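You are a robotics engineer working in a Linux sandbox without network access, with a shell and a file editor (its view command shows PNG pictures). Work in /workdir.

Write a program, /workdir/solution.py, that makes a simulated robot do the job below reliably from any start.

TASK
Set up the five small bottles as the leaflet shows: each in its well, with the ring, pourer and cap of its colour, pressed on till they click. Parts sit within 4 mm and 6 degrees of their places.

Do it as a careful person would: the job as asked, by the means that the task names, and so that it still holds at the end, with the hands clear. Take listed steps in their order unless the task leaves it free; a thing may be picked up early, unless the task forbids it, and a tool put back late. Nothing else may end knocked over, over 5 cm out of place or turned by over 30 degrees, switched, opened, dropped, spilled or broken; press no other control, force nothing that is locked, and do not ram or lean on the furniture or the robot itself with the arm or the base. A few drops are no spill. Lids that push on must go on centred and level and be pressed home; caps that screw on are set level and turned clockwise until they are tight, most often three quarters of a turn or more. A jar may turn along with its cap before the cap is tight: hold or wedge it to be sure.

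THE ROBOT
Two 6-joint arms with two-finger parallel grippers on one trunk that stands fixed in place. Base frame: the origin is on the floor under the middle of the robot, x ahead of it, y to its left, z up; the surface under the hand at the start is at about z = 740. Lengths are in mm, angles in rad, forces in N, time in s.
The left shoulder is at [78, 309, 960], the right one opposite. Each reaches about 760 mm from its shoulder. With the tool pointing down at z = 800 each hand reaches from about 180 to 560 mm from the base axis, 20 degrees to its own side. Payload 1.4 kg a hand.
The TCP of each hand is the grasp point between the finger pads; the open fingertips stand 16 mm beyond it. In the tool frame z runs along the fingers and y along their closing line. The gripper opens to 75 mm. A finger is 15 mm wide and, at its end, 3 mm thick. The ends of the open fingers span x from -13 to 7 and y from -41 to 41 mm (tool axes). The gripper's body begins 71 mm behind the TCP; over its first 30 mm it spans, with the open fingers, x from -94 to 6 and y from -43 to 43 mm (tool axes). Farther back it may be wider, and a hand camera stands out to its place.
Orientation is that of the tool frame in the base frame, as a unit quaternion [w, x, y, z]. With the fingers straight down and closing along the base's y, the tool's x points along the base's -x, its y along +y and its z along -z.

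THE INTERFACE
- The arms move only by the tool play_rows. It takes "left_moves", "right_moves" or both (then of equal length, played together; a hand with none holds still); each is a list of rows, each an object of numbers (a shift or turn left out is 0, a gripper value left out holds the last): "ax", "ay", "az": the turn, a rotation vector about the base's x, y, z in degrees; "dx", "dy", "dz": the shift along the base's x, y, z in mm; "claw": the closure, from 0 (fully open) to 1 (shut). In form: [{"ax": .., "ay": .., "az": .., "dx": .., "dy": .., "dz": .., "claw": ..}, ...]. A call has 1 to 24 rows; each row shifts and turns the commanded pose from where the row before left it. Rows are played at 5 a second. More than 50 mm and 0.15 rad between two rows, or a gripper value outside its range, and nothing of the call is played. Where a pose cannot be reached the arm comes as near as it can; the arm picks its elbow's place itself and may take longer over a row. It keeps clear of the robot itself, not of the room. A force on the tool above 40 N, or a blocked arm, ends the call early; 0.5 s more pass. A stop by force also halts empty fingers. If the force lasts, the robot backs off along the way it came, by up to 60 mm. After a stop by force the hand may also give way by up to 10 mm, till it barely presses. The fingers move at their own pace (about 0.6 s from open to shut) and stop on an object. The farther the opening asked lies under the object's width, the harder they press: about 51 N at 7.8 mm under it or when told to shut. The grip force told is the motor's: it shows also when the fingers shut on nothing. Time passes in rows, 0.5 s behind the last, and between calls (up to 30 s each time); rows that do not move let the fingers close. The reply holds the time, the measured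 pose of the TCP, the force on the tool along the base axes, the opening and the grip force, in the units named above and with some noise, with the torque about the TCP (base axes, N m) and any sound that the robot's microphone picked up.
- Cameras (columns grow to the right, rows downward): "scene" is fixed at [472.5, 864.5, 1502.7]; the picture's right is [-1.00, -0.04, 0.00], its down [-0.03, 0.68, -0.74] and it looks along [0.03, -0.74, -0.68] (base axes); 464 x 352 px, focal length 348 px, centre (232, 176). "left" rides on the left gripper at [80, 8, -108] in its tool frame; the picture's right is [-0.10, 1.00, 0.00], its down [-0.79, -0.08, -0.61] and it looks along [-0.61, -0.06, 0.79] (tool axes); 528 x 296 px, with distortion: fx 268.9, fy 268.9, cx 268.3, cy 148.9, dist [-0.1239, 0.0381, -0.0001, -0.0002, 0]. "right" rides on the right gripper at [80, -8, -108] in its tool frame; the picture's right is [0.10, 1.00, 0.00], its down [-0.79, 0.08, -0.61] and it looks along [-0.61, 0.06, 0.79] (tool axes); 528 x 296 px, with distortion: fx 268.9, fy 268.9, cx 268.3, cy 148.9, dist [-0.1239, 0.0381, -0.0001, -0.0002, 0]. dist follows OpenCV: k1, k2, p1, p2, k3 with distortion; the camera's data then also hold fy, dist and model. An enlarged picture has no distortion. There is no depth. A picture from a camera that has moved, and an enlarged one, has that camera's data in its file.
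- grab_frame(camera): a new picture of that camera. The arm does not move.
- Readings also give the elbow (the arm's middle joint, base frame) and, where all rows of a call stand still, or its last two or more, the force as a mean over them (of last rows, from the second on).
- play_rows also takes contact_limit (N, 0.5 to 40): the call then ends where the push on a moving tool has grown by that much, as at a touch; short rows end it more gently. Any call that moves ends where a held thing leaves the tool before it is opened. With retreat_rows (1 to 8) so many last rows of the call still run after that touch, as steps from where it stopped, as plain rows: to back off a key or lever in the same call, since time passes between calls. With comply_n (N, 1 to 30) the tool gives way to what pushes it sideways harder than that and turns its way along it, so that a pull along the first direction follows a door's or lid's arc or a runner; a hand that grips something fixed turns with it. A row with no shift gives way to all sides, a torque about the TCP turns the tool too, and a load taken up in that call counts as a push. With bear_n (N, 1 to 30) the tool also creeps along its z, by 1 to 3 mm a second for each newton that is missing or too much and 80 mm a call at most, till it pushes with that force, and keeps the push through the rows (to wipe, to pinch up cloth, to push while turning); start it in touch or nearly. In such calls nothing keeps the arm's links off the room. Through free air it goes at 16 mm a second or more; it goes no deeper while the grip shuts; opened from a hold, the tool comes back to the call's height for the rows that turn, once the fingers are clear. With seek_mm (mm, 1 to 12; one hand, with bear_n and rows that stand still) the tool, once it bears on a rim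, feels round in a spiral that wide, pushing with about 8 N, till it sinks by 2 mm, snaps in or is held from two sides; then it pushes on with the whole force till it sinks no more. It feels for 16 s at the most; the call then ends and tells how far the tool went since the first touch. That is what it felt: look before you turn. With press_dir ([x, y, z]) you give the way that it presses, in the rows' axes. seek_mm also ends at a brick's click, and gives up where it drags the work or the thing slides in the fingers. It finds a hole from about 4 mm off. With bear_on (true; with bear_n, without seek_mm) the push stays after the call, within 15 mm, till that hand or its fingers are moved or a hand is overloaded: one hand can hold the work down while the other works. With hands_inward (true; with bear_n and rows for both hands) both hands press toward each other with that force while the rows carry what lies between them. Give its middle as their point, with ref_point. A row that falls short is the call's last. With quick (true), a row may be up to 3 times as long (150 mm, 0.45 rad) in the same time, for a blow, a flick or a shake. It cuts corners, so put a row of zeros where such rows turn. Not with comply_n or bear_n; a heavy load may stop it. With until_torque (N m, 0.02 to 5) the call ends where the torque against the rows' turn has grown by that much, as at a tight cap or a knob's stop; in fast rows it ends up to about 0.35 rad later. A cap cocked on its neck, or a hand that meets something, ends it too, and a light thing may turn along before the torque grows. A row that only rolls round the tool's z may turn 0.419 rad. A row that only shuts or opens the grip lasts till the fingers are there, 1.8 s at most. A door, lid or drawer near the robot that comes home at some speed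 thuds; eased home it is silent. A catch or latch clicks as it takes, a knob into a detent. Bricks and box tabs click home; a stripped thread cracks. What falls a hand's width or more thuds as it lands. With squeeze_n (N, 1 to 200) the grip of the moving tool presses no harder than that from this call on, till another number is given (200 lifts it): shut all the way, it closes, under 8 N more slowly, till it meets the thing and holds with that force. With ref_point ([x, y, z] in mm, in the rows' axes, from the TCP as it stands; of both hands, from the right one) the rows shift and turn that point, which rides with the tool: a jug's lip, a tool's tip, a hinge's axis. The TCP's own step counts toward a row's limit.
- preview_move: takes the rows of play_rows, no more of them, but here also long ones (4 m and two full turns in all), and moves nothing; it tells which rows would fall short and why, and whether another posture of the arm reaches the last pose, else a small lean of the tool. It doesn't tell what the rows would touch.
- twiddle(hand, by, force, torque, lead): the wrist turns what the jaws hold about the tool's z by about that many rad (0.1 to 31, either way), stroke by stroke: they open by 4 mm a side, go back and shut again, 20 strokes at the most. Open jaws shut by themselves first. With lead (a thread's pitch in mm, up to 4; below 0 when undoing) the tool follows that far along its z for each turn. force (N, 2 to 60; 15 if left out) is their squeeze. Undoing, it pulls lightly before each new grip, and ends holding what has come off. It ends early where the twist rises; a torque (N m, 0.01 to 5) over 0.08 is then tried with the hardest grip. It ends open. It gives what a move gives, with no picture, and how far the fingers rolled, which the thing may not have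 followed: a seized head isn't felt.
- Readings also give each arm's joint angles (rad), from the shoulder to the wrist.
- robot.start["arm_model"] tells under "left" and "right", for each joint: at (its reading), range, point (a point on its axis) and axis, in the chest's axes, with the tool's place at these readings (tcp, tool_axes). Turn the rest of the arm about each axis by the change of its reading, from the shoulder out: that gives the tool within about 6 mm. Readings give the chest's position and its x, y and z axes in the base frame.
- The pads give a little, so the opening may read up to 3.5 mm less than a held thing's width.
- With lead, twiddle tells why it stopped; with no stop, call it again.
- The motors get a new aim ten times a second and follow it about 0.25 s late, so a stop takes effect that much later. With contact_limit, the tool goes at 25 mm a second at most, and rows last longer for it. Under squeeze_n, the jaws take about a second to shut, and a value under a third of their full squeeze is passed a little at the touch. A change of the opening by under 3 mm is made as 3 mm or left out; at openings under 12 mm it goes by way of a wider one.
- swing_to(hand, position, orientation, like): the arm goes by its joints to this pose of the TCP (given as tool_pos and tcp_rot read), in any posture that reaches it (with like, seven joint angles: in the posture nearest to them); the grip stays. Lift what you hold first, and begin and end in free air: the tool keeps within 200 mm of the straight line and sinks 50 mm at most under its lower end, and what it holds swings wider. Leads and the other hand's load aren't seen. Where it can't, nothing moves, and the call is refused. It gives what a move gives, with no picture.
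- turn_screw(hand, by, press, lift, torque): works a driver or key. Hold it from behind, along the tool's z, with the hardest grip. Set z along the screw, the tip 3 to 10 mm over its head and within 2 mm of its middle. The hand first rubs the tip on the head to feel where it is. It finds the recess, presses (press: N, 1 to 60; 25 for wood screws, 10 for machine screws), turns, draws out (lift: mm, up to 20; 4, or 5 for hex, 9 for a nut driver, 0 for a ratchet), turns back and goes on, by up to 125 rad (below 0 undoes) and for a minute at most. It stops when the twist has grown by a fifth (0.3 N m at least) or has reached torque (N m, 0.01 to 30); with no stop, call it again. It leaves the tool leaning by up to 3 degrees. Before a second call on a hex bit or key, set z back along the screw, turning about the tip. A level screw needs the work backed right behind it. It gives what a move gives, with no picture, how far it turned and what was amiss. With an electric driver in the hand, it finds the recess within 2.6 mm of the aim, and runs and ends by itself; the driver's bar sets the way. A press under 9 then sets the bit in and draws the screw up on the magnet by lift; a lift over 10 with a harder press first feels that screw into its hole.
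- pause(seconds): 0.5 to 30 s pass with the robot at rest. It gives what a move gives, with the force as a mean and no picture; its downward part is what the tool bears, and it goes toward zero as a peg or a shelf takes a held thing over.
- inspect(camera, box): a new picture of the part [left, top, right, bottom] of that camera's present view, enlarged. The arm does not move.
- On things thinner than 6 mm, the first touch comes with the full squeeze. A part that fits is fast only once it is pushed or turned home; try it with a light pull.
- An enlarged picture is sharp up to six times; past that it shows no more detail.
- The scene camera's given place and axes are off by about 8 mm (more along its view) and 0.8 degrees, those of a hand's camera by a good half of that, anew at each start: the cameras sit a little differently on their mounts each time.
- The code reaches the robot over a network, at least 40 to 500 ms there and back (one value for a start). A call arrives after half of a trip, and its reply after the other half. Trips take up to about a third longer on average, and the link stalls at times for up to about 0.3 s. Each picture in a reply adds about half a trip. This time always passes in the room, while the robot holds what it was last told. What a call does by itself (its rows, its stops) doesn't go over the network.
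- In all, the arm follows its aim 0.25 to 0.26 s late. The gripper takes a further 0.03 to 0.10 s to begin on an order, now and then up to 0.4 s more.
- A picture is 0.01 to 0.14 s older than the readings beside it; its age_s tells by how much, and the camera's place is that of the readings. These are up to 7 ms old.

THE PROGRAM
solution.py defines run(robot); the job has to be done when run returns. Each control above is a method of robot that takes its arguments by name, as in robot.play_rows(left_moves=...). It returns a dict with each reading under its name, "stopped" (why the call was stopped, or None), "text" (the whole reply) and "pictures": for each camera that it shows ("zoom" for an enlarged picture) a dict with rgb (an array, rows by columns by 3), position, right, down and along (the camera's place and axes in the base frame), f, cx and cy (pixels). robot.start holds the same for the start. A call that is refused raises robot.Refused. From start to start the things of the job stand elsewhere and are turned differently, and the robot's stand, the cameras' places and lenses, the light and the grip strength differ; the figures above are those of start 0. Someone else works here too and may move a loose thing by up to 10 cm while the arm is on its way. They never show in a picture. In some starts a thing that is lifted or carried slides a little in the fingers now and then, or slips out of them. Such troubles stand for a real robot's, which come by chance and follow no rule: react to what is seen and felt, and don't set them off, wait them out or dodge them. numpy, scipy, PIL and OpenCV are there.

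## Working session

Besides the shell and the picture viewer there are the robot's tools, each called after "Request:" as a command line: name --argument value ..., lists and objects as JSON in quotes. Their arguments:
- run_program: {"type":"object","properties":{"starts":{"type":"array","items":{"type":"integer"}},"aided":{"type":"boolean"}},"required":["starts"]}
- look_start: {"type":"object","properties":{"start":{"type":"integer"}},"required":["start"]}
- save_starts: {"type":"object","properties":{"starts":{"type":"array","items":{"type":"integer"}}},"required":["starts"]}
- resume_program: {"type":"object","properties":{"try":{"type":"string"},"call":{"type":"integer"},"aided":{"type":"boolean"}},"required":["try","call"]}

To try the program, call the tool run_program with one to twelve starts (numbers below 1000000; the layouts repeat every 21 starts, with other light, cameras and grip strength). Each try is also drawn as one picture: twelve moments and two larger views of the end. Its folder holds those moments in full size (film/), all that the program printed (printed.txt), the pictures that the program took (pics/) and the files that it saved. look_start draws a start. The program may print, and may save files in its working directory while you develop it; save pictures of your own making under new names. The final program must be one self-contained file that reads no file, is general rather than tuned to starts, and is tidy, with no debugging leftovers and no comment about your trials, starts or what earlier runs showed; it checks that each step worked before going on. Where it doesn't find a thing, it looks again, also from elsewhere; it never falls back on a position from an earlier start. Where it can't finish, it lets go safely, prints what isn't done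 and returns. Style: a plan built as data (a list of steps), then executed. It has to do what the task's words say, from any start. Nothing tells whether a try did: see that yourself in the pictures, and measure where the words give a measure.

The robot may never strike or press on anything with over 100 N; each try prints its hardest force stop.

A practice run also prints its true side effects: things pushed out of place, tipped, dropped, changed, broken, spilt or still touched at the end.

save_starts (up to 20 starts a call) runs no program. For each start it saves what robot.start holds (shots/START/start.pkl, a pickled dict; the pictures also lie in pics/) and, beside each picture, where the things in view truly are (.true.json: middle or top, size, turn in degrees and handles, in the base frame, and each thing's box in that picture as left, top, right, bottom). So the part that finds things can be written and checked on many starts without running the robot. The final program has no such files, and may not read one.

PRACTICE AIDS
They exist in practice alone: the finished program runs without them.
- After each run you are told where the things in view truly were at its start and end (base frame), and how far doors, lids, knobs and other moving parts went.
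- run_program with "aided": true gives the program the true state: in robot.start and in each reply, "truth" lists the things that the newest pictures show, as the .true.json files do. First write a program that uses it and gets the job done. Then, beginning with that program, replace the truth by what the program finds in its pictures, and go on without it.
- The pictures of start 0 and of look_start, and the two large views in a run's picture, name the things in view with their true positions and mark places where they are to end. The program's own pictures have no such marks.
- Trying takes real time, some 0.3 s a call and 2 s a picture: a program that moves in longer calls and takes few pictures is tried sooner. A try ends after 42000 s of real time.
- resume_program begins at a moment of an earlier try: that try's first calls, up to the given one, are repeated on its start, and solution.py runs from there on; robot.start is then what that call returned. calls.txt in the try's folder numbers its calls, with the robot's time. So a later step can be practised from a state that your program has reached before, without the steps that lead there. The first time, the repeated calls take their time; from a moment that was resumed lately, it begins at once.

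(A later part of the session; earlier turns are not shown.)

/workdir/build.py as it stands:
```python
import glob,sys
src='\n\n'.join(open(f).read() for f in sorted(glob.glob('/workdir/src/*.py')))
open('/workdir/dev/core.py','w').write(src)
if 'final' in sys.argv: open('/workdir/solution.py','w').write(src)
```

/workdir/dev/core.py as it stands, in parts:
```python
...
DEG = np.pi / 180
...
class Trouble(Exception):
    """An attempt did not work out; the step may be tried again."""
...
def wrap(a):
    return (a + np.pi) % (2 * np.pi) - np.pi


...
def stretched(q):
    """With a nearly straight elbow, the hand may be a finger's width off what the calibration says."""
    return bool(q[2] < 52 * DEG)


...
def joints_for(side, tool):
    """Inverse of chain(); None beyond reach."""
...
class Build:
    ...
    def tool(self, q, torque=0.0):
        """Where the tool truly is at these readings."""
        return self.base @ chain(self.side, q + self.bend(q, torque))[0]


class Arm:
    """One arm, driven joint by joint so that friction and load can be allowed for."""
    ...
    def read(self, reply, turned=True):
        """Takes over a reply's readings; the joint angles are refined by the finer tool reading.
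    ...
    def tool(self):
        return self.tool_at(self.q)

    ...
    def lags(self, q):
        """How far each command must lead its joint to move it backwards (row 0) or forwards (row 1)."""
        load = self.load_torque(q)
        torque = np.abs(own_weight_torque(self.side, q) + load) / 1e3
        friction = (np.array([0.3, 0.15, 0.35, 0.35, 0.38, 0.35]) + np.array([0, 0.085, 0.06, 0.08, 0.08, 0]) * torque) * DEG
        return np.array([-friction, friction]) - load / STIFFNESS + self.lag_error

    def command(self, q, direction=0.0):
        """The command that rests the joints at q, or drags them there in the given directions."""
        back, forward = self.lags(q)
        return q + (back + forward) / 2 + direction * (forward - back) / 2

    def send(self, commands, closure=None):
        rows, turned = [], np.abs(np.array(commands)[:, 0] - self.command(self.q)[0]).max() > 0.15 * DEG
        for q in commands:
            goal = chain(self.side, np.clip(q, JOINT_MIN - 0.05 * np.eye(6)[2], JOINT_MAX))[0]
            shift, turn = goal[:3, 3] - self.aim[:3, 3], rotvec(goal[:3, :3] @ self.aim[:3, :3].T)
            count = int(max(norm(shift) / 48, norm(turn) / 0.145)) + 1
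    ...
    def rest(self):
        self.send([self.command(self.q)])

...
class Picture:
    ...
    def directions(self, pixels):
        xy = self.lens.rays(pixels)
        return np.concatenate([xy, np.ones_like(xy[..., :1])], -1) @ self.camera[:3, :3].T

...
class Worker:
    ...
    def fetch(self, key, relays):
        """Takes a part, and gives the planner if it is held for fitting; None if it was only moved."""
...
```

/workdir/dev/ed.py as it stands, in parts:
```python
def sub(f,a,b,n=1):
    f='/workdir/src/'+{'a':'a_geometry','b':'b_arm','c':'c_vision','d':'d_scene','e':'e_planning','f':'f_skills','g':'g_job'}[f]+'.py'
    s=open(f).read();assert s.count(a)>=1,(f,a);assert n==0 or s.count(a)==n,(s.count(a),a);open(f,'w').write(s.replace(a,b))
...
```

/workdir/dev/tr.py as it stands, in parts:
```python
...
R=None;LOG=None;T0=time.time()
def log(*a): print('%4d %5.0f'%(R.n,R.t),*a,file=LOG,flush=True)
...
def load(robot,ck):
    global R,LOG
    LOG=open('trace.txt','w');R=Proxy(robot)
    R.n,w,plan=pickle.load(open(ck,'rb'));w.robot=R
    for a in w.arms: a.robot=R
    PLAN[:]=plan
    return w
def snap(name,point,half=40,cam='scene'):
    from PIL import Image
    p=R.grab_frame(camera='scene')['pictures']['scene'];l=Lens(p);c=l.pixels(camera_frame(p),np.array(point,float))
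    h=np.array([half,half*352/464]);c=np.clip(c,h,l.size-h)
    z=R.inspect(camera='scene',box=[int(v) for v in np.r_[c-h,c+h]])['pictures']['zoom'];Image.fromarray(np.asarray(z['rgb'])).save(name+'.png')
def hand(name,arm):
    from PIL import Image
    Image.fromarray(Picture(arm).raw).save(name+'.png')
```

```bash
cd /workdir && cat src/f_skills.py src/g_job.py
```

```text
# ---------------------------------------------------------------- handling the parts

# Where to try again, outwards and to the left, when a part has not gone in.
OFFSETS = ((0, 0), (0, 0), (2, 0), (-2, 0), (0, 2), (0, -2))
WRIST_TORQUE = 3300.0       # N mm


class Worker:
    def __init__(self, robot):
        self.robot = robot
        self.arms = [Arm(robot, name) for name in SIDES]
        self.scene = Scene(self.arms)
        self.carried = None     # (arm, key, grip)
        self.clicked = set()

    # ---- getting about

    def travel(self, arm, goal):
        """Brings an arm to a posture, with the other one parked."""
        if goal is None:
            raise Trouble(f'the {arm.name} arm does not reach there')
        for other in self.arms:
            if other is not arm and not other.parked:
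                other.follow(self.scene.space().route(other, PARK), 45)
        arm.follow(self.scene.space().route(arm, goal), 30 if arm.weight else 45)

    def lift(self, arm, height):
        arm.follow(climb(arm.q, wrist_place(arm.q)[1] + height)[1:], 15)

    def face(self, planner, arm, fit, tool):
        self.travel(arm, planner.viewing(arm, fit, tool))
        arm.restart()
        arm.set_gap(FULL_GAP)

    # ---- finding

    def search(self, key):
        """Looks for a part from one place after another, beginning with those that show where it last was."""
        scene = self.scene

        def distance(view):
            camera = view[0].tool_at(view[1]) @ view[0].camera_in_tool
            ray = scene.lost[key].middle - camera[:3, 3] if key in scene.lost else UP
            return angle(ray, rot(-0.3 * camera[:3, 0]) @ camera[:3, 2]) + norm(ray) / 500

        for change in np.array([(0, 0, 0, 0, 0, 0), (8, 14, -16, -8, 0, 0)]) * DEG:
            for arm, q in sorted(itertools.product(self.arms, SURVEY + change), key=distance):
                if scene.space().room(arm, [q], FULL_GAP)[0] > 12:
                    self.travel(arm, q)
                    arm.set_gap(FULL_GAP)
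                    scene.add_missing(enlargements(Picture(arm), key[1:]))
                    if key in scene.things:
                        return
        raise Blocked('it is nowhere to be seen')

    def look(self, planner, arm, tool):
        """Measures a loose part from close by, once it has come to rest."""
        scene, key = self.scene, planner.key
        self.face(planner, arm, scene.things[key], tool)
        for tolerance in (4, 0.8, 0.8, 0.8, 0.8, 0.8):
            fit, last = scene.measure(arm, key), scene.things[key]
            if fit is None:
                scene.lose(key)
                scene.add_missing(enlargements(Picture(arm), key[1:]))
                raise Moved('it is not where it was')
            scene.note(key, fit)
            if norm(fit.middle - last.middle) < tolerance:
                break
            self.robot.pause(seconds=0.7)
        scene.watch_bottles(arm)
        return fit

    def last_look(self, arm, key):
        """Makes sure that a part still lies before the fingers; where they hide it, that is doubted only once.

        Gives how far the hand has to aim beside it: along the closing line or, if stretched, in any direction."""
        scene, known = self.scene, self.scene.things[key]
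        if not arm.lens.shows(arm.lens.pixels(arm.tool @ arm.camera_in_tool, known.middle), -20):
            return np.zeros(3)
        scale = 3 if stretched(arm.q) else 1
        fit = refind(close_up(arm, [known], 1 + scale / 2), key[1], known, scale * np.array([3, 3, 2]), 0.05, 0.02,
                     7 * scale, scene.beside(key))
        if fit and fit.convincing and norm(fit.middle - known.middle) < 8 * scale:
            drift, across = (fit.middle - known.middle) * (fit.misfit < 0.3), arm.tool[:3, 1]
            return drift if stretched(arm.q) and norm(drift) > 3.5 else across * (across @ drift)
        if not scene.failures[key, 'hidden']:
            scene.failures[key, 'hidden'] = 1
            raise Moved('it is not before the fingers')
        return np.zeros(3)

    def check_held(self, picture=None, beside=(), slack=1.0):
        """Makes sure that the part is still in the fingers, and measures how it sits there."""
        arm, (_, colour), grip = self.carried
        if not self.holding():
            raise Trouble('it has slipped out of the fingers')
        guess = arm.held.moved(arm.tool)
        picture = picture or close_up(arm, [guess])
        fits = []
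        for slide, loose in ((0, 1), (0, 4), (6, 1), (12, 2)):
            for turn in FAN[::12] if slide else FAN[:1]:
                start = arm.held.moved(shifted(arm.tool, slide * arm.tool[:3, :3] @ (np.cos(turn), 0, np.sin(turn))))
                fit = refind(picture, colour, start, 2.5, 0.01, 0.05 * slack * loose, 6 + loose, beside,
                             across=arm.tool[:3, 1], pivot=grip.height)
                if fit and fit.convincing:
                    fits.append((fit.merit * (1 - 0.018 * norm(fit.middle - guess.middle)), len(fits), fit))
            if fits and max(fits)[2].misfit < 0.3 and max(fits)[0] > 0.75 * arm.held.merit:
                break
        if fits:
            arm.held = max(fits)[2].moved(inverse(arm.tool))

    def holding(self):
        arm, _, grip = self.carried
        return arm.gap > 0.55 * grip.width

    # ---- taking and leaving

    def approach(self, hold, key):
        """Brings a hand to just before a part and corrects the hold by a last look; gives the pose reached."""
        arm, start = hold.arm, before(hold.arm, hold.tool)
        arm.set_gap(hold.gap)
        self.travel(arm, arm.solve(start, 0.0))
        drift = self.last_look(arm, key)
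        hold.tool, start = shifted(hold.tool, drift), shifted(start, drift)
        if norm(drift) > 3.5:
            arm.line(start, 10)
        return start

    def reach(self, arm, tool, start):
        """Takes the open fingers to a part from a pose before it."""
        for goal, speed, tolerance in ((between(tool, start, 0.35), 12, 1.5), (tool, 6, 1.3)):
            arm.line(goal, speed)
            arm.settle(goal, tolerance)

    def pick(self, planner, planned, loose):
        arm, key, grip = planned.arm, planner.key, planned.grip
        fit = self.look(planner, arm, planned.tool)
        hold = planner.grasp(arm, grip, fit, self.scene.space(key), loose=loose, near=planned.tool)
        if hold.cost > planned.cost + 2:
            raise Moved('it lies differently now')
        start = self.approach(hold, key)
        self.scene.failures[key, arm, grip] += 1
        self.reach(arm, hold.tool, start)
        arm.set_gap(0)
        if not (0.55 * grip.width < arm.gap < grip.width + 14 if loose else abs(arm.gap + 0.4 - grip.width) < 2.5):
            arm.set_gap(hold.gap)
            arm.line(start)
            raise Trouble('the fingers did not close on it as they should')
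        arm.held = hold.held.moved(inverse(arm.tool) @ hold.tool)
        if not grip.endwise:
            arm.held = Fit(key[0], arm.held.origin * (1, 0, 1), unit(arm.held.axis * (1, 0, 1)))
        self.carried = arm, key, grip
        del self.scene.things[key]
        if not loose:
            self.check_held(beside=self.scene.beside(key), slack=0.2 if abs(fit.axis[2]) > 0.9 else 0.6)
        arm.weight = WEIGHTS.get(key[0], 0.0)
        self.lift(arm, 32)
        if not self.holding():
            raise Trouble('it has slipped out of the fingers')

    def release(self, gap, resting):
        arm, key, _ = self.carried
        arm.set_gap(gap)
        arm.held, arm.weight, self.carried = None, 0.0, None
        self.scene.note(key, resting)
        arm.line(backed(arm.tool, APPROACH))

    def put_down(self, planner):
        """Leaves the carried part on the table where it can best be taken from."""
        arm, _, grip = self.carried
        neat = planner.staging(arm, arm.held, grip.width)
        hold, resting = neat if neat[0] else planner.anyhow(arm, arm.held, grip.width)
        if not hold:
            raise Trouble('there is no room to put it down')
        self.travel(arm, arm.solve(shifted(hold.tool, 25 * UP), 0.0))
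        if neat[0] and not grip.endwise:
            arm.rest()
            self.check_held()
            hold.tool = tool_for(arm.held, resting.origin, resting.axis, hold.tool[:3, 1])
        arm.line(shifted(hold.tool, 7 * UP), 8)
        arm.line(hold.tool, 4)
        arm.weight = 0.0
        arm.line(shifted(hold.tool, -2 * UP), 4, planar=True)
        self.release(hold.gap, resting)

    def drag(self, planner):
        """Draws a part that no hand can take to a better place, bearing lightly on it or on the table."""
        key = planner.key
        hold = planner.dragging(self.scene.things[key])
        if hold:
            fit = self.look(planner, hold.arm, hold.tool)
            hold = planner.dragging(fit)
        if not hold:
            raise Blocked('no hand can take it')
        arm, pull = hold.arm, (apply(hold.end, (0, 0, 16)) - apply(hold.tool, (0, 0, 16))) * (1, 1, 0)
        start = self.approach(hold, key)
        self.scene.failures[key, arm, hold.course] += 1
        near = between(hold.tool, start, 0.45)
        arm.line(near, 12)
        arm.settle(near, 1.5)
        arm.line(hold.tool, 6)
        path = [arm.solve(between(hold.tool, hold.end, share), 0.0) for share in np.linspace(0, 1, 7)]
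        arm.follow([arm.lowered(q, 16 if stretched(q) else 9) for q in path if q is not None], 5)
        self.scene.note(key, fit.moved(pose(np.eye(3), 0.9 * pull)))
        arm.line(shifted(arm.tool, 2 * UP), 5)
        arm.set_gap(0)
        arm.line(before(arm, arm.tool), 10)
        self.lift(arm, 20)

    # ---- fitting

    def sight(self, planner, origin):
        """Measures the carried part and its guide in one picture; gives where the part has to go."""
        arm, (_, colour), _ = self.carried
        held, below = arm.held.moved(arm.tool), (planner.seat.guide, colour)
        if planner.seat.guide is None:
            self.check_held()
            return origin
        step = (planner.seat.height - SEATS[below[0]].height) * UP
        guess = Fit(below[0], origin - step, UP)
        picture = close_up(arm, [held, guess], 1.2)
        fit = refind(picture, colour, guess, (3, 3, 1), 0.008, 0.008, 6, self.scene.beside(below) + [held])
        guide = fit if fit and fit.convincing else guess
        self.check_held(picture, self.scene.beside(below) + [guide])
        return guide.middle - SHAPES[guide.kind].middle * UP + step

    def line_up(self, planner, origin, offset):
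        """Brings the carried part to just above its place; gives that place as it is seen from here."""
        arm, seat = self.carried[0], planner.seat
        outward, across = arm.outward, np.cross(UP, arm.outward)

        def above():
            aim = origin + offset[0] * outward + offset[1] * across
            touch = arm.solve(planner.hover(arm, tool_for(arm.held, aim, UP, arm.tool[:3, 1]), aim, 0), 0.0)
            if touch is None:
                raise Trouble('it is held too awkwardly')
            return arm.tool_at(arm.lowered(touch, -8 - 25 * abs(np.sin(seat.lean))))

        for _ in range(3):
            arm.rest()
            origin = self.sight(planner, origin)
            back = planner.standing_off(above(), outward)
            if abs((apply(back, arm.held.origin) - apply(arm.tool, arm.held.origin)) @ across) < 4:
                break
            arm.line(back, 10)
        if seat.stand_off[1]:
            arm.line(shifted(back, seat.stand_off[1] * UP), 12, planar=True)
        arm.line(above(), 12, planar=True)
        entry = arm.held.origin + min(SHAPES[arm.held.kind].solid)[0] * arm.held.axis
        arm.align(above(), entry, 0.8)
        if seat.guide and not seat.lean:
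            origin = self.sight(planner, origin)
            arm.align(above(), entry, 0.8)
        return origin + offset[0] * outward

    def lower_in(self, planner, origin):
        """Lowers the carried part into its place and lets it bear there; False if it stays high."""
        arm, seat = self.carried[0], planner.seat
        home = tool_for(arm.held, origin, UP, arm.tool[:3, 1])

        def height():
            return apply(arm.tool, arm.held.origin)[2] - origin[2] + seat.height

        arm.follow([arm.lowered(arm.q, height() - seat.mouth + 10)], 4)
        if seat.lean:
            arm.line(shifted(planner.hover(arm, home, origin, -14), -1.3 * seat.offset * arm.outward), 4, planar=True)
            if height() > seat.mouth - 7:
                return False
            arm.line(shifted(home, 6 * UP), 8, planar=True)
        weight, arm.weight = arm.weight, 0.0
        arm.line(shifted(home, -3 * UP), 5, planar=True)
        if height() < seat.mouth - 7 and not weight:
            for force in (4, 8):
                arm.push(arm.q, -force * UP, arm.held.origin)
            arm.push(arm.q, 0 * UP)
        if height() < seat.height + 7:
            return True
        arm.weight = weight
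        return False

    def put_in(self, planner):
        arm, key, grip = self.carried
        origin, seat = planner.place.origin, planner.seat
        hold = planner.seating(arm, arm.held, grip.width)
        if not hold:
            raise Trouble('it cannot be put in as it is held')
        start = planner.standing_off(planner.hover(arm, hold.tool, origin, 12), level(heading(origin - arm_foot(arm.side))))
        self.travel(arm, arm.solve(start, 0.0))
        arm.sounds = ''
        for offset in OFFSETS:
            if self.lower_in(planner, self.line_up(planner, origin, offset)):
                break
            print(f'{named(key)} did not go in; lining it up again')
            self.lift(arm, seat.mouth + 14 - apply(arm.tool, arm.held.origin)[2])
            arm.line(shifted(start, seat.stand_off[1] * UP), 15)
            arm.line(start, 15)
        else:
            raise Trouble('it does not go in')
        if 'snap' in arm.sounds:
            self.clicked.add(key)
        self.scene.fitted.add(key)
        self.release(hold.gap, replace(planner.place, origin=np.r_[apply(arm.tool, arm.held.origin)[:2], seat.height]))
        return hold

    def inspect(self, planner, arm, tool):
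        """Makes sure that a part stands upright in its place, and gives it as seen."""
        scene, key = self.scene, planner.key
        guess = scene.things[key]
        for turn in (0, 20, -20, 40, -40):
            self.face(planner, arm, guess, pose(rot_z(turn * DEG) @ tool[:3, :3], tool[:3, 3]))
            fit = refind(close_up(arm, [guess]), key[1], guess, (3, 3, 2), 0.03, 0.03, 7, scene.beside(key))
            if fit and fit.convincing and angle(fit.axis, UP) < 6 * DEG and norm(fit.origin - planner.place.origin) < 7:
                scene.things[key] = Fit(key[0], np.r_[fit.middle[:2], guess.origin[2]], UP)
                return fit
        scene.lose(key)
        self.clicked.discard(key)
        raise Trouble('it is not in its place')

    def press(self, planner):
        """Takes a part that sits on its bottle from above and presses until it clicks."""
        key, scene = planner.key, self.scene
        hold = planner.pressing(scene.things[key])
        if not hold:
            raise Trouble('no hand can get above it')
        arm = hold.arm
        scene.failures[key, arm, 'press'] += 1
        seen = self.inspect(planner, arm, hold.tool)
        tool = shifted(hold.tool, np.r_[seen.middle[:2], planner.seat.height + 2] - apply(hold.tool, hold.grip.held.origin))
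        start = shifted(tool, 3 * UP - APPROACH * level(heading(tool[:3, 2])))
        arm.set_gap(hold.gap)
        self.travel(arm, arm.solve(start, 0.0))
        self.reach(arm, tool, start)
        arm.sounds = ''
        arm.set_gap(0)
        try:
            if abs(arm.gap + 0.4 - hold.grip.width) > 2.5:
                raise Trouble('the fingers did not close on it as they should')
            point, way = (0, 0, hold.grip.depth), 0.03 * arm.outward - UP
            most = min(WRIST_TORQUE / np.abs(way @ jacobian(arm.side, arm.q, point)[:3, 3:]).max(), 35)
            for force in np.linspace(8, most, 8):
                arm.push(arm.q, force * way, point)
                if 'snap' in arm.sounds:
                    self.clicked.add(key)
                    break
        finally:
            arm.push(arm.q, 0 * UP)
            arm.set_gap(hold.gap)
            arm.line(start)
        if key not in self.clicked:
            raise Trouble('it did not click')

    # ---- whole steps

    def shift(self, planner, relay):
        """Brings a part to a better place: with the given grasp or, if that is much worse, by dragging it."""
        if relay.cost > DRAG_COST and (not relay or relay.cost > DRAG_COST + planner.dragging(self.scene.things[planner.key]).cost):
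            self.drag(planner)
            return False
        self.pick(planner, relay, True)
        self.put_down(planner)
        return True

    def fetch(self, key, relays):
        """Takes a part, and gives the planner if it is held for fitting; None if it was only moved."""
        scene = self.scene
        if key not in scene.things:
            self.search(key)
        planner, fit = Planner(scene, key), scene.things[key]
        direct, price = planner.direct(fit), RELAY_COST * (1 + relays)
        relay = planner.relay(fit, direct.cost - price) if direct.cost > price else Hold(np.inf)
        if direct.cost < min(relay.cost, DRAG_COST) + price:
            self.pick(planner, direct, False)
            return planner
        self.shift(planner, relay)

    def fit(self, key):
        """Puts one part in its place and, if it clicks there, presses it home."""
        relays = 0
        while key not in self.scene.fitted:
            planner = self.fetch(key, relays)
            relays += 1
            if planner:
                hold = self.put_in(planner)
                if key in self.clicked or not planner.seat.width:
                    self.inspect(planner, hold.arm, hold.tool)
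            elif relays > 3:
                raise Trouble('it comes to lie no better')
        if SEATS[key[0]].width and key not in self.clicked:
            self.press(Planner(self.scene, key))

    def finished(self, key):
        return key in self.scene.fitted and (key in self.clicked or not SEATS[key[0]].width)

    def withdraw(self):
        self.travel(self.arms[0], PARK)

    def in_the_way(self, key):
        """Whether a part lies in a well, or where the bottles will shut the hands out."""
        planner, fit = Planner(self.scene, key, early=True), self.scene.things[key]
        if planner.later.distance(fit.middle[None])[0] < 12 and fit.origin[2] > TABLE + 20:
            return True
        return planner.effort(fit, planner.later) > planner.effort(fit, Space(self.scene, [])) + 3

    def move_aside(self, key):
        for _ in range(3):
            if key not in self.scene.things:
                self.search(key)
            planner = Planner(self.scene, key, early=True)
            if self.shift(planner, planner.relay(self.scene.things[key])):
                return

    def check(self, key):
        """Looks once more at a finished part, and fits it again if it has come off."""
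        self.fit(key)
        arm = min(self.arms, key=lambda arm: norm(self.scene.place(key).origin - arm_foot(arm.side)) + 150 * arm.parked)
        azimuth = heading(self.scene.place(key).origin - arm_foot(arm.side))
        self.inspect(Planner(self.scene, key), arm, pose(tool_axes(azimuth, 35 * DEG), 0))

    def free(self):
        """Lifts an arm that was hindered out of whatever it touches."""
        for arm in self.arms:
            if arm.hindered:
                with suppress(Trouble):
                    if arm.held is None:
                        arm.set_gap(arm.gap + 10)
                    self.lift(arm, 45)
                arm.restart()

    def let_go(self):
        """After a trouble: leaves what is still held on the table, and frees the hand."""
        for _ in range(3):
            with suppress(Trouble):
                if self.carried and not self.holding():
                    self.carried[0].weight = 0.0
                self.free()
                if self.carried and self.holding():
                    arm, key, _ = self.carried
                    arm.weight = WEIGHTS.get(key[0], 0.0)
                    self.lift(arm, 35)
                    self.put_down(Planner(self.scene, key))
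                break
        if self.carried:
            arm, key, _ = self.carried
            self.scene.lose(key, Fit(key[0], np.r_[arm.tool[:2, 3], TABLE], UP))
            arm.held, arm.weight, self.carried = None, 0.0, None
            with suppress(Trouble):
                arm.set_gap(arm.gap + 20)
# ---------------------------------------------------------------- the job

TRIES = 5


@dataclass(frozen=True)
class Step:
    stage: int      # steps of one stage may be taken in any order
    action: str
    key: tuple


def named(key):
    return f'the {key[1]} {key[0]}'


def make_plan(worker):
    """The leaflet's stages: bottles, rings, pourers, caps. Parts that the bottles would shut in are moved first."""
    aside = [key for key in worker.scene.things if key[0] != 'bottle' and worker.in_the_way(key)]
    return [Step(0, 'move_aside', key) for key in aside] \
        + [Step(stage, 'fit', (kind, colour)) for stage, kind in enumerate(SHAPES, 1) for colour in COLOURS] \
        + [Step(5, 'check', ('cap', colour)) for colour in COLOURS]


def carry_out(worker, step):
    """Tries a step until it works; False if it has to wait or be given up."""
    kinds, (kind, colour) = list(SHAPES), step.key
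    if step.action != 'move_aside' and not all(worker.finished((below, colour)) for below in kinds[:kinds.index(kind)]):
        return False
    for _ in range(TRIES):
        try:
            getattr(worker, step.action)(step.key)
            return True
        except Trouble as trouble:
            print(f'{named(step.key)}: {trouble}')
            worker.let_go()
            if isinstance(trouble, Blocked):
                break
    return False


def execute(worker, plan):
    for _, steps in itertools.groupby(plan, key=lambda step: step.stage):
        waiting = list(steps)
        for _ in range(3):
            waiting = [step for step in waiting if not carry_out(worker, step)]


def run(robot):
    worker = Worker(robot)
    try:
        worker.scene.survey()
        execute(worker, make_plan(worker))
        worker.withdraw()
    except (Trouble, robot.Refused) as trouble:
        print(f'Stopped: {trouble}')
    undone = [named(key) for key in itertools.product(SHAPES, COLOURS) if not worker.finished(key)]
    print('Not done: ' + ', '.join(undone) if undone else 'All five bottles are set up.')
```

View /workdir/runs/054_start63/film.png

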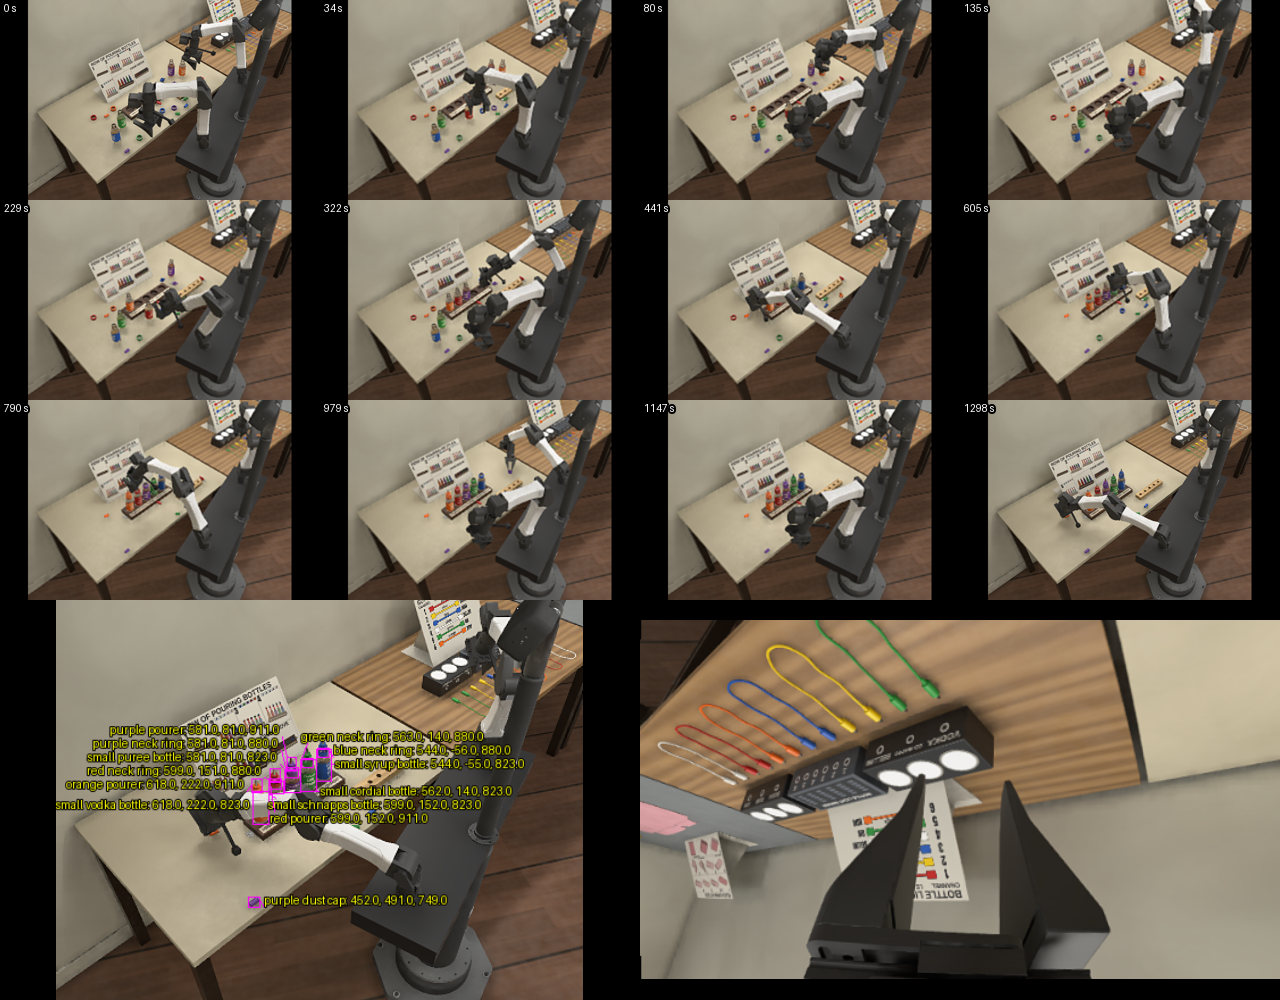

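```bash
cd /workdir && cat dev/tr.py && cat > solution.py <<'EOF'
import sys;sys.path.insert(0,'/workdir/dev')
import tr,core,numpy as np
from core import *
tr.TRIM=True
def run(robot):
    w=tr.load(robot,'/workdir/runs/052_start63/ck_0928.pkl')
    for a in w.arms: a.overshoot=np.zeros(6)
    def show(a,tag):
        c=joints_for(a.side,a.aim)
        tr.log(tag,'q',np.round(a.reading/DEG,2),'lag',np.round((c-a.reading)/DEG,2),'chest',tr.R.last.get('chest position'))
    tr.wrap(core.Arm,'send',None,lambda r,a,*k,**kw: show(a,'send'))
    tr.wrap(core.Arm,'restart',None,lambda r,a,*k,**kw: show(a,'restart'))
    def settle(a,goal,tol):
        for i in range(3):
            a.read(robot.play_rows(left_moves=[{'dx':0.0}]*2)); show(a,'zero rows')
        x,y,z,ww=Rotation.from_matrix(a.aim[:3,:3]).as_quat().tolist()
        r=robot.swing_to(hand='left',position=a.aim[:3,3].tolist(),orientation=[ww,x,y,z],like=np.insert(a.q,2,0).tolist())
        a.read(r); show(a,'swing to aim'); tr.log(r['text'])
        for i in range(2):
            a.read(robot.play_rows(left_moves=[{'dx':0.0}]*2)); show(a,'zero rows')
        for i in range(3):
            a.rest()
        raise Trouble('end')
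    core.Arm.settle=settle
    try: w.fetch(('cap','orange'),0)
    except core.Trouble as e: print(e)
EOF
```

```text
"""dev harness: tracing, checkpoints, resume"""
import sys;sys.path.insert(0,'/workdir/dev')
import core,pickle,time,traceback,os,builtins
from core import *
np.set_printoptions(precision=1,suppress=True,linewidth=200)
NAMES=dict(zip(('vodka','schnapps','puree','cordial','syrup'),COLOURS))
def key_of(n):
    w=n.split();return (w[-1],NAMES.get(w[1]) if w[-1]=='bottle' else w[0])
class Proxy:
    def __init__(s,r,n=0): s.r=r;s.start=r.start;s.Refused=r.Refused;s.n=n;s.t=0;s.truth={};s.pics=0
    def __getattr__(s,name):
        def call(**k):
            r=getattr(s.r,name)(**k);s.n+=1;s.t=r.get('time_s',s.t);s.last=r
            if r.get('truth') is not None: s.truth={key_of(t['name']):t for t in r['truth'] if len(t['name'].split())>1}
            extra=[l for l in r['text'].split('\n') if l.strip() and not l.startswith(('left_','right_','chest','time_s','left joints','right joints','stops so far'))]
            if extra and name in('play_rows','swing_to','pause'): log('   >>',' | '.join(extra)[:260])
            return r
        return call
R=None;LOG=None;T0=time.time()
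def log(*a): print('%4d %5.0f'%(R.n,R.t),*a,file=LOG,flush=True)
def say(*a): builtins.print('[%d]'%R.n,*a);log('!!',*a)
core.print=say
def wrap(cls,name,before=None,after=None):
    f=getattr(cls,name)
    def g(*a,**k):
        if before: before(*a,**k)
        r=f(*a,**k)
        if after: after(r,*a,**k)
        return r
    setattr(cls,name,g)
def fd(f): return 'None' if f is None else '%s %s ax %s mis %.2f cov %.0f'%(f.kind,f.origin,(f.axis*100).round().astype(int),f.misfit,f.covered)
def hd(h): return '%s %s%s c%.1f gap%.0f'%(h.arm.name,h.grip and h.grip.slant,'e' if h.grip and h.grip.endwise else '',h.cost,h.gap) if h else 'none'
def tc(k): return np.array(R.truth[k]['centre']) if k in R.truth else None
wrap(Worker,'pick',lambda w,p,h,l:log('pick',p.key,hd(h),'relay' if l else ''),lambda r,w,p,h,l:log(' picked gap',h.arm.gap,fd(h.arm.held)))
wrap(Scene,'measure',None,lambda r,s,a,k:log(' measure',fd(r),'was',s.things[k].origin))
wrap(Worker,'reach',None,lambda r,w,a,t,s:log(' reached err',t[:3,3]-a.tool[:3,3],'turn %.1f'%(norm(rotvec(t[:3,:3]@a.tool[:3,:3].T))/DEG)))
wrap(Worker,'put_down',lambda w,p:log('put_down'),lambda r,w,p:log(' left at',fd(w.scene.things[p.key])))
wrap(Worker,'put_in',lambda w,p:log('put_in'))
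wrap(Worker,'drag',lambda w,p:log('drag'))
wrap(Worker,'last_look',lambda w,a,k:log(' last look',a.q/DEG),lambda r,w,a,k:norm(r)>1.5 and log(' drift',r))
wrap(Arm,'give_up',lambda a,why:log('   give up',why,'q',a.q/DEG,'tool',a.tool[:3,3],'gap',a.gap))
wrap(Arm,'settle',lambda a,g,t:norm(g[:3,3]-a.tool[:3,3])>5 and log('   settle from',g[:3,3]-a.tool[:3,3]))
wrap(Arm,'set_gap',None,lambda r,a,g:g==0 and log('   shut',a.gap))
_nudge=Arm.nudge
def nudge(a,ch):
    q=a.q.copy();c0=joints_for(a.side,a.aim);_nudge(a,ch);c1=joints_for(a.side,a.aim)
    if TRIM: log('     nudge',a.name,'w%.1f'%a.weight,' '.join('j%d want %.2f got %.2f lag %.2f>%.2f |'%(j+1,ch[j]/DEG,(a.q[j]-q[j])/DEG,(c0[j]-q[j])/DEG,(c1[j]-a.q[j])/DEG) for j in range(6) if ch[j] or abs(a.q[j]-q[j])>0.12*DEG))
Arm.nudge=nudge;TRIM=False
wrap(Worker,'press',lambda w,p:log('press'))
wrap(Worker,'search',lambda w,k:log('search',k),lambda r,w,k:log(' found',fd(w.scene.things[k])))
wrap(Worker,'inspect',None,lambda r,w,p,a,t:log(' inspect',a.name,fd(r),'off',r.origin-p.place.origin))
wrap(Worker,'sight',None,lambda r,w,p,o:log(' sight',r-o,'held',fd(w.carried[0].held)))
_refind=core.refind
def refind(picture,colour,guess,*a,**k):
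    f=_refind(picture,colour,guess,*a,**k)
    if 'across' in k and _refind.__dict__.get('n')==R.n:
        if f and f.convincing: log('       alt d %s tilt %.1f mis %.2f cov %.0f'%(f.middle-_refind.g.middle,angle(f.axis,guess.axis)/DEG,f.misfit,f.covered))
        return f
    if 'across' in k: _refind.n=R.n;_refind.g=guess
    log('    refind',guess.kind,'None' if f is None else 'd %s tilt %.1f mis %.2f cov %.0f'%(f.middle-guess.middle,angle(f.axis,guess.axis)/DEG,f.misfit,f.covered))
    if KEEP: pickle.dump((picture.raw,picture.lens,picture.camera,picture.arm.gains,colour,guess,a,k,f),open('rf_%04d_%s.pkl'%(R.n,guess.kind),'wb'))
    return f
core.refind=refind;KEEP=True
def pre_lower(w,p,o):
    a,k,g=w.carried;h=a.held.moved(a.tool);s=''
    if R.truth:
        R.grab_frame(camera='scene');c=tc(k);b=tc(('bottle',k[1]))
        mid={'bottle':77,'ring':8,'pourer':10.5,'cap':15.5}[k[0]]
        if c is not None and b is not None and k[0]!='bottle': s='true rel %s est %s'%(c-b-(0,0,h.origin[2]+mid-822.5),(h.origin+mid*h.axis-o)*(1,1,0))
    log(' hover',h.origin-o,'lean %.1f'%(angle(h.axis,UP)/DEG),s)
wrap(Worker,'lower_in',pre_lower,lambda r,w,p,o:log(' lowered',r,apply(w.carried[0].tool,w.carried[0].held.origin)-o))
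wrap(Arm,'push',None,lambda r,a,q,f,*x:norm(f)>9 and log('   push %.0f'%norm(f),a.tool[:3,3]))
def save(w,name,*more):
    rb=w.robot;w.robot=None
    for a in w.arms: a.robot=None
    pickle.dump((R.n,w,*more),open(name,'wb'));w.robot=rb
    for a in w.arms: a.robot=rb
_co=core.carry_out;PLAN=[]
def carry_out(w,st):
    if st in PLAN: save(w,'ck_%04d.pkl'%R.n,PLAN)
    log('=====',st.action,st.key,'real %.0f'%(time.time()-T0));r=_co(w,st)
    if r: PLAN.remove(st)
    return r
core.carry_out=carry_out
_mp=core.make_plan
def make_plan(w):
    p=_mp(w);PLAN[:]=[s for s in p if ONLY(s)];log('rack',w.scene.rack[:2,3],heading(w.scene.rack[:3,0])/DEG,'lost',[(k,c) for k in SHAPES for c in COLOURS if (k,c) not in w.scene.things]);return list(PLAN)
core.make_plan=make_plan
ONLY=lambda s:True
def run(robot,resume=None):
    global R,LOG
    LOG=open('trace.txt','w');R=Proxy(robot)
    try:
        if resume is None: return core.run(R)
        R.n,w,plan=pickle.load(open(resume,'rb'));w.robot=R
        for a in w.arms: a.robot=R
        PLAN[:]=[s for s in plan if ONLY(s)];execute(w,list(PLAN));w.withdraw()
    except Exception: builtins.print(traceback.format_exc()[-1200:]);log(traceback.format_exc())
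    finally: builtins.print('calls',R.n,'sim %.0f real %.0f cpu %.0f'%(R.t,time.time()-T0,time.process_time()))
def load(robot,ck):
    global R,LOG
    LOG=open('trace.txt','w');R=Proxy(robot)
    R.n,w,plan=pickle.load(open(ck,'rb'));w.robot=R
    for a in w.arms: a.robot=R
    PLAN[:]=plan
    return w
def snap(name,point,half=40,cam='scene'):
    from PIL import Image
    p=R.grab_frame(camera='scene')['pictures']['scene'];l=Lens(p);c=l.pixels(camera_frame(p),np.array(point,float))
    h=np.array([half,half*352/464]);c=np.clip(c,h,l.size-h)
    z=R.inspect(camera='scene',box=[int(v) for v in np.r_[c-h,c+h]])['pictures']['zoom'];Image.fromarray(np.asarray(z['rgb'])).save(name+'.png')
def hand(name,arm):
    from PIL import Image
    Image.fromarray(Picture(arm).raw).save(name+'.png')
```

Request:
resume_program --try "runs/052_start63" --call 928

```text
start 63: the program ran to its end; ended at 1304 s after 19 calls; force stops 0; side effects: none; picture: runs/055_start63/film.png
truly, at the start (base frame, mm): small vodka bottle middle [493.0, -267.0, 817.0], turned 54.0 degrees; orange neck ring middle [729.0, 266.0, 748.0], turned 53.0 degrees; small schnapps bottle middle [478.0, 210.0, 817.0], turned 88.0 degrees; red neck ring middle [790.0, 394.0, 748.0], turned -34.0 degrees; small puree bottle middle [563.0, -225.0, 817.0], turned 180.0 degrees; purple neck ring middle [382.0, 52.0, 748.0], turned -104.0 degrees; small cordial bottle middle [584.0, 357.0, 817.0], turned 92.0 degrees; green neck ring middle [443.0, 374.0, 748.0], turned -179.0 degrees; small syrup bottle middle [551.0, 459.0, 817.0], turned -14.0 degrees; blue neck ring middle [436.0, 114.0, 748.0], turned -150.0 degrees; orange dust cap middle [728.0, 338.0, 749.0], turned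 66.0 degrees; red pourer middle [337.0, -302.0, 753.0], turned 111.0 degrees; red dust cap middle [490.0, 65.0, 749.0], turned 176.0 degrees; purple pourer middle [499.0, -152.0, 753.0], turned -172.0 degrees; purple dust cap middle [452.0, 491.0, 749.0], turned 74.0 degrees; green pourer middle [359.0, -49.0, 752.0], turned 7.0 degrees
truly, at the end (base frame, mm): small vodka bottle middle [618.0, 222.0, 823.0], turned 86.0 degrees; small schnapps bottle middle [599.0, 152.0, 823.0], turned 86.0 degrees; red neck ring middle [599.0, 151.0, 880.0], turned -59.0 degrees; small puree bottle middle [581.0, 81.0, 823.0], turned -155.0 degrees; purple neck ring middle [581.0, 81.0, 880.0], turned -93.0 degrees; small cordial bottle middle [562.0, 14.0, 823.0], turned 56.0 degrees; green neck ring middle [563.0, 14.0, 880.0], turned 142.0 degrees; small syrup bottle middle [544.0, -55.0, 823.0], turned -69.0 degrees; blue neck ring middle [544.0, -56.0, 880.0], turned -171.0 degrees; orange pourer middle [618.0, 222.0, 911.0], turned -150.0 degrees; orange dust cap middle [728.0, 338.0, 749.0], turned 66.0 degrees; red pourer middle [599.0, 152.0, 911.0], turned -98.0 degrees; purple pourer middle [581.0, 81.0, 911.0], turned 25.0 degrees; purple dust cap middle [452.0, 491.0, 749.0], turned 74.0 degrees; green pourer middle [562.0, 14.0, 911.0], turned 161.0 degrees; blue pourer middle [544.0, -55.0, 911.0], turned 130.0 degrees
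[941] end
```

```bash
cd /workdir && cat runs/055_start63/trace.txt
```

```text
 928     0 pick ('cap', 'orange') left 0e c4.0 gap49 relay
 929  1282 send q [-55.4 -14.8 103.4  66.3  89.8  -0. ] lag [-0.1 -0.7  1.1  0.4 -0.5 -0.3] chest [-0.0, 0.0, 960.2]
 930  1286 send q [ -9.3  57.2  68.9  10.   70.2 -18.6] lag [ 0.3  1.7 -1.7 -0.8 -0.4 -0.5] chest [-0.0, 0.0, 960.2]
 931  1287 restart q [ -9.4  57.1  69.   10.   70.3 -18.7] lag [ 0.1  0.  -0.2 -0.1 -0.1  0. ] chest [-0.0, 0.0, 960.2]
 932  1288 send q [ -9.4  57.1  69.   10.   70.3 -18.7] lag [-0.  -0.1 -0.2 -0.1  0.  -0. ] chest [-0.0, 0.0, 960.2]
 933  1288  measure cap [728.2 324.9 749.3] ax [36 93 -3] mis 0.10 cov 84 was [730.  325.9 749.3]
 934  1290 send q [ -9.4  57.1  69.   10.   70.3 -18.7] lag [ 0.  -0.1 -0.2 -0.1 -0.  -0. ] chest [-0.0, 0.0, 960.2]
 935  1292 send q [ -6.3  75.1  41.4  15.8  75.2 -14.1] lag [ 0.2  1.4 -1.7  1.   0.5  0.5] chest [-0.0, 0.0, 960.2]
 935  1292  last look [ -6.3  75.1  41.3  15.8  75.2 -14.1]
 936  1292     refind cap d [ 3.5 -7.4 -1.4] tilt 1.5 mis 0.06 cov 66
 936  1292  drift [ 3.5 -7.4 -1.4]
 937  1294 send q [ -5.7  77.2  37.1  17.8  75.5 -13.7] lag [ 0.3  0.7  0.1 -0.   0.7  0.6] chest [-0.0, 0.0, 960.2]
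 938  1295 send q [ -5.8  79.1  38.1  16.5  75.8 -13.4] lag [ 0.1  0.6  0.8 -0.6  0.4  0.3] chest [-0.0, 0.0, 960.2]
 938  1295 zero rows q [ -5.8  79.1  38.1  16.5  75.8 -13.4] lag [ 0.1  0.6  0.8 -0.6  0.4  0.3] chest [-0.0, 0.0, 960.2]
 938  1295 zero rows q [ -5.8  79.1  38.1  16.5  75.8 -13.4] lag [ 0.1  0.6  0.8 -0.6  0.4  0.3] chest [-0.0, 0.0, 960.2]
 938  1295 zero rows q [ -5.8  79.1  38.1  16.5  75.8 -13.4] lag [ 0.1  0.6  0.8 -0.6  0.4  0.3] chest [-0.0, 0.0, 960.2]
 938  1295 swing to aim q [ -5.8  79.1  38.4  16.4  75.8 -13.4] lag [ 0.2  0.6  0.6 -0.4  0.4  0.3] chest [-0.0, 0.0, 960.2]
 938  1295 time_s: 1299.1
left_tool_pos: [725.8, 337.1, 754.6]
left_tcp_rot: [0.403, 0.108, 0.908, -0.047]
left_ft_force: [0.6, 0.2, 0.1]
left_torque: [0.0, 0.02, 0.0]
left_finger_gap: 48.6
left_gripper_force: 0.0
left_joint angles: [-0.101, 1.381, 0.0, 0.67, 0.286, 1.323, -0.234]
left_elbow: [338.1, 328.1, 1009.9]
right_tool_pos: [206.2, -511.4, 1043.5]
right_tcp_rot: [0.191, 0.454, 0.865, -0.099]
right_ft_force: [-0.1, -0.2, 0.4]
right_torque: [-0.01, 0.0, -0.01]
right_finger_gap: 37.5
right_gripper_force: 0.0
right_joint angles: [-0.967, -0.26, 0.0, 1.81, 1.157, 1.567, 0.0]
right_elbow: [33.0, -260.9, 1215.1]
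chest position: [-0.0, 0.0, 960.2]
chest axes: [[1.0, 0.0, 0.0], [0.0, 1.0, 0.0], [0.0, 0.0, 1.0]]
 938  1295 zero rows q [ -5.8  79.1  38.4  16.4  75.8 -13.4] lag [ 0.2  0.6  0.5 -0.4  0.4  0.3] chest [-0.0, 0.0, 960.2]
 938  1295 zero rows q [ -5.8  79.1  38.4  16.4  75.8 -13.4] lag [ 0.2  0.6  0.5 -0.4  0.4  0.3] chest [-0.0, 0.0, 960.2]
 939  1302 send q [ -5.9  79.1  37.5  17.   75.7 -13.4] lag [ 0.  -0.1  0.7 -0.8  0.1 -0. ] chest [-0.0, 0.0, 960.2]
 940  1303 send q [ -5.7  79.1  36.2  17.3  75.7 -13.4] lag [-0.1 -0.1  1.1 -0.4  0.  -0. ] chest [-0.0, 0.0, 960.2]
 941  1304 send q [ -5.8  79.1  36.2  17.6  75.7 -13.4] lag [-0.1 -0.1 -0.2 -0.4  0.1 -0.1] chest [-0.0, 0.0, 960.2]
 941  1304 !! end
```

```bash
cd /workdir && cat > /tmp/e.py <<'EOF'
import sys;sys.path.insert(0,'/workdir/dev')
from ed import *
sub('b','''        """The command that rests the joints at q, or drags them there in the given directions."""
        back, forward = self.lags(q)
        return q + (back + forward) / 2 + direction * (forward - back) / 2
''','''        """The command that rests the joints at q, or drags them there in the given directions.

        A nearly straight elbow follows small changes badly, so its command is left alone if it can be."""
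        back, forward = self.lags(q)
        command = q + (back + forward) / 2 + direction * (forward - back) / 2
        if stretched(q) and abs(q[2] - self.q[2]) < 1.2 * DEG and not self.hindered:
            command[2] = joints_for(self.side, self.aim)[2]
        return command
''')
EOF
cat dev/ed.py; python3 /tmp/e.py && python3 build.py && cat > solution.py <<'EOF'
import sys;sys.path.insert(0,'/workdir/dev')
import tr,core,numpy as np
from core import *
tr.TRIM=True
def run(robot):
    w=tr.load(robot,'/workdir/runs/052_start63/ck_0928.pkl')
    for a in w.arms: a.overshoot=np.zeros(6)
    def show(a,tag):
        c=joints_for(a.side,a.aim)
        if stretched(a.q): tr.log(tag,'q',np.round(a.reading/DEG,2),'lag',np.round((c-a.reading)/DEG,2),'tool',a.tool[:3,3])
    tr.wrap(core.Arm,'send',None,lambda r,a,*k,**kw: show(a,'send'))
    tr.wrap(core.Worker,'reach',None,lambda r,w,a,t,s: (tr.snap('s1',a.tool[:3,3],40),tr.hand('h1',a)))
    try: w.fetch(('cap','orange'),0)
    except core.Trouble as e: print(e)
EOF
```

```text
def sub(f,a,b,n=1):
    f='/workdir/src/'+{'a':'a_geometry','b':'b_arm','c':'c_vision','d':'d_scene','e':'e_planning','f':'f_skills','g':'g_job'}[f]+'.py'
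    s=open(f).read();assert s.count(a)>=1,(f,a);assert n==0 or s.count(a)==n,(s.count(a),a);open(f,'w').write(s.replace(a,b))
def span(f,a,b,new):
    f='/workdir/src/'+{'a':'a_geometry','b':'b_arm','c':'c_vision','d':'d_scene','e':'e_planning','f':'f_skills','g':'g_job'}[f]+'.py'
    s=open(f).read();assert s.count(a)==1,(s.count(a),a);i=s.index(a);j=len(s) if b is None else s.index(b,i+1);open(f,'w').write(s[:i]+new+s[j:])
```

Request:
resume_program --try "runs/052_start63" --call 928

```text
start 63: the program ran to its end; ended at 1298 s after 14 calls; force stops 0; side effects: none; picture: runs/056_start63/film.png
truly, at the start (base frame, mm): small vodka bottle middle [493.0, -267.0, 817.0], turned 54.0 degrees; orange neck ring middle [729.0, 266.0, 748.0], turned 53.0 degrees; small schnapps bottle middle [478.0, 210.0, 817.0], turned 88.0 degrees; red neck ring middle [790.0, 394.0, 748.0], turned -34.0 degrees; small puree bottle middle [563.0, -225.0, 817.0], turned 180.0 degrees; purple neck ring middle [382.0, 52.0, 748.0], turned -104.0 degrees; small cordial bottle middle [584.0, 357.0, 817.0], turned 92.0 degrees; green neck ring middle [443.0, 374.0, 748.0], turned -179.0 degrees; small syrup bottle middle [551.0, 459.0, 817.0], turned -14.0 degrees; blue neck ring middle [436.0, 114.0, 748.0], turned -150.0 degrees; orange dust cap middle [728.0, 338.0, 749.0], turned 66.0 degrees; red pourer middle [337.0, -302.0, 753.0], turned 111.0 degrees; red dust cap middle [490.0, 65.0, 749.0], turned 176.0 degrees; purple pourer middle [499.0, -152.0, 753.0], turned -172.0 degrees; purple dust cap middle [452.0, 491.0, 749.0], turned 74.0 degrees; green pourer middle [359.0, -49.0, 752.0], turned 7.0 degrees
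truly, at the end (base frame, mm): small vodka bottle middle [618.0, 222.0, 823.0], turned 86.0 degrees; small schnapps bottle middle [599.0, 152.0, 823.0], turned 86.0 degrees; red neck ring middle [599.0, 151.0, 880.0], turned -59.0 degrees; small puree bottle middle [581.0, 81.0, 823.0], turned -155.0 degrees; purple neck ring middle [581.0, 81.0, 880.0], turned -93.0 degrees; small cordial bottle middle [562.0, 14.0, 823.0], turned 56.0 degrees; green neck ring middle [563.0, 14.0, 880.0], turned 142.0 degrees; small syrup bottle middle [544.0, -55.0, 823.0], turned -69.0 degrees; blue neck ring middle [544.0, -56.0, 880.0], turned -171.0 degrees; orange pourer middle [618.0, 222.0, 911.0], turned -150.0 degrees; orange dust cap middle [728.0, 338.0, 749.0], turned 66.0 degrees; red pourer middle [599.0, 152.0, 911.0], turned -98.0 degrees; purple pourer middle [581.0, 81.0, 911.0], turned 25.0 degrees; purple dust cap middle [452.0, 491.0, 749.0], turned 74.0 degrees; green pourer middle [562.0, 14.0, 911.0], turned 161.0 degrees; blue pourer middle [544.0, -55.0, 911.0], turned 130.0 degrees
[942] the left arm met something
```

```bash
cd /workdir && cat runs/056_start63/trace.txt
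```

```text
 928     0 pick ('cap', 'orange') left 0e c4.0 gap49 relay
 933  1288  measure cap [727.8 324.9 749.3] ax [39 92 -3] mis 0.12 cov 84 was [730.  325.9 749.3]
 935  1292 send q [ -6.4  76.   39.3  17.3  73.9 -15.5] lag [ 0.1  1.1 -0.9  0.5  0.3  0.6] tool [734.4 340.4 786.9]
 935  1292  last look [ -6.4  76.   39.3  17.3  73.9 -15.5]
 936  1292     refind cap d [ 2.5 -9.1 -0.3] tilt 1.5 mis 0.04 cov 67
 936  1292  drift [ 2.5 -9.1 -0.3]
 937  1293 send q [ -5.6  77.1  37.3  18.   74.4 -14.6] lag [ 0.2  0.7 -0.2  0.2  0.6  0.3] tool [737.5 331.6 786.1]
 938  1295 send q [ -5.8  78.5  37.3  16.5  74.5 -14.7] lag [-0.3  1.  -0.2 -0.  -0.   0. ] tool [737.9 334.3 774. ]
 938  1295    settle from [-6.4 -1.8 -7. ]
 939  1295 send q [ -5.7  79.8  36.1  18.8  74.1 -14.7] lag [-0.1  0.2  1.   0.1 -0.6 -0. ] tool [731.3 332.5 762. ]
 939  1295      nudge left w0.0 j2 want 0.27 got 1.27 lag 1.01>0.21 | j3 want 0.00 got -1.19 lag -0.18>1.02 | j4 want 1.60 got 2.26 lag -0.03>0.09 | j5 want -0.40 got -0.36 lag -0.03>-0.57 |
 940  1296 send q [ -5.7  79.7  36.   19.6  74.1 -14.7] lag [-0.1 -1.4  1.1 -0.1  0.  -0. ] tool [729.  332.2 761.3]
 940  1296      nudge left w0.0 j2 want -0.55 got -0.10 lag 0.21>-1.36 | j4 want 0.50 got 0.87 lag 0.09>-0.09 |
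 941  1297 send q [ -5.7  79.7  35.3  20.1  74.1 -14.7] lag [-0.2 -1.7  1.8 -1.2  0.  -0. ] tool [730.4 332.4 765.1]
 941  1297      nudge left w0.0 j2 want -0.46 got -0.02 lag -1.36>-1.67 | j3 want 0.00 got -0.71 lag 1.07>1.78 | j4 want -0.25 got 0.51 lag -0.09>-1.17 |
 942  1298 send q [ -5.7  79.6  36.1  20.1  74.2 -14.7] lag [-0.2 -1.6  1.  -0.  -0.1 -0. ] tool [727.7 332.4 761.3]
 942  1298      nudge left w0.0 j2 want -0.14 got -0.11 lag -1.67>-1.56 | j3 want 0.00 got 0.76 lag 1.78>1.02 | j5 want 0.00 got 0.13 lag 0.01>-0.12 |
 942  1298    give up met something q [ -5.8  79.6  36.1  20.1  74.2 -14.7] tool [727.7 332.4 761.3] gap 48.6
 942  1298 !! the left arm met something
```

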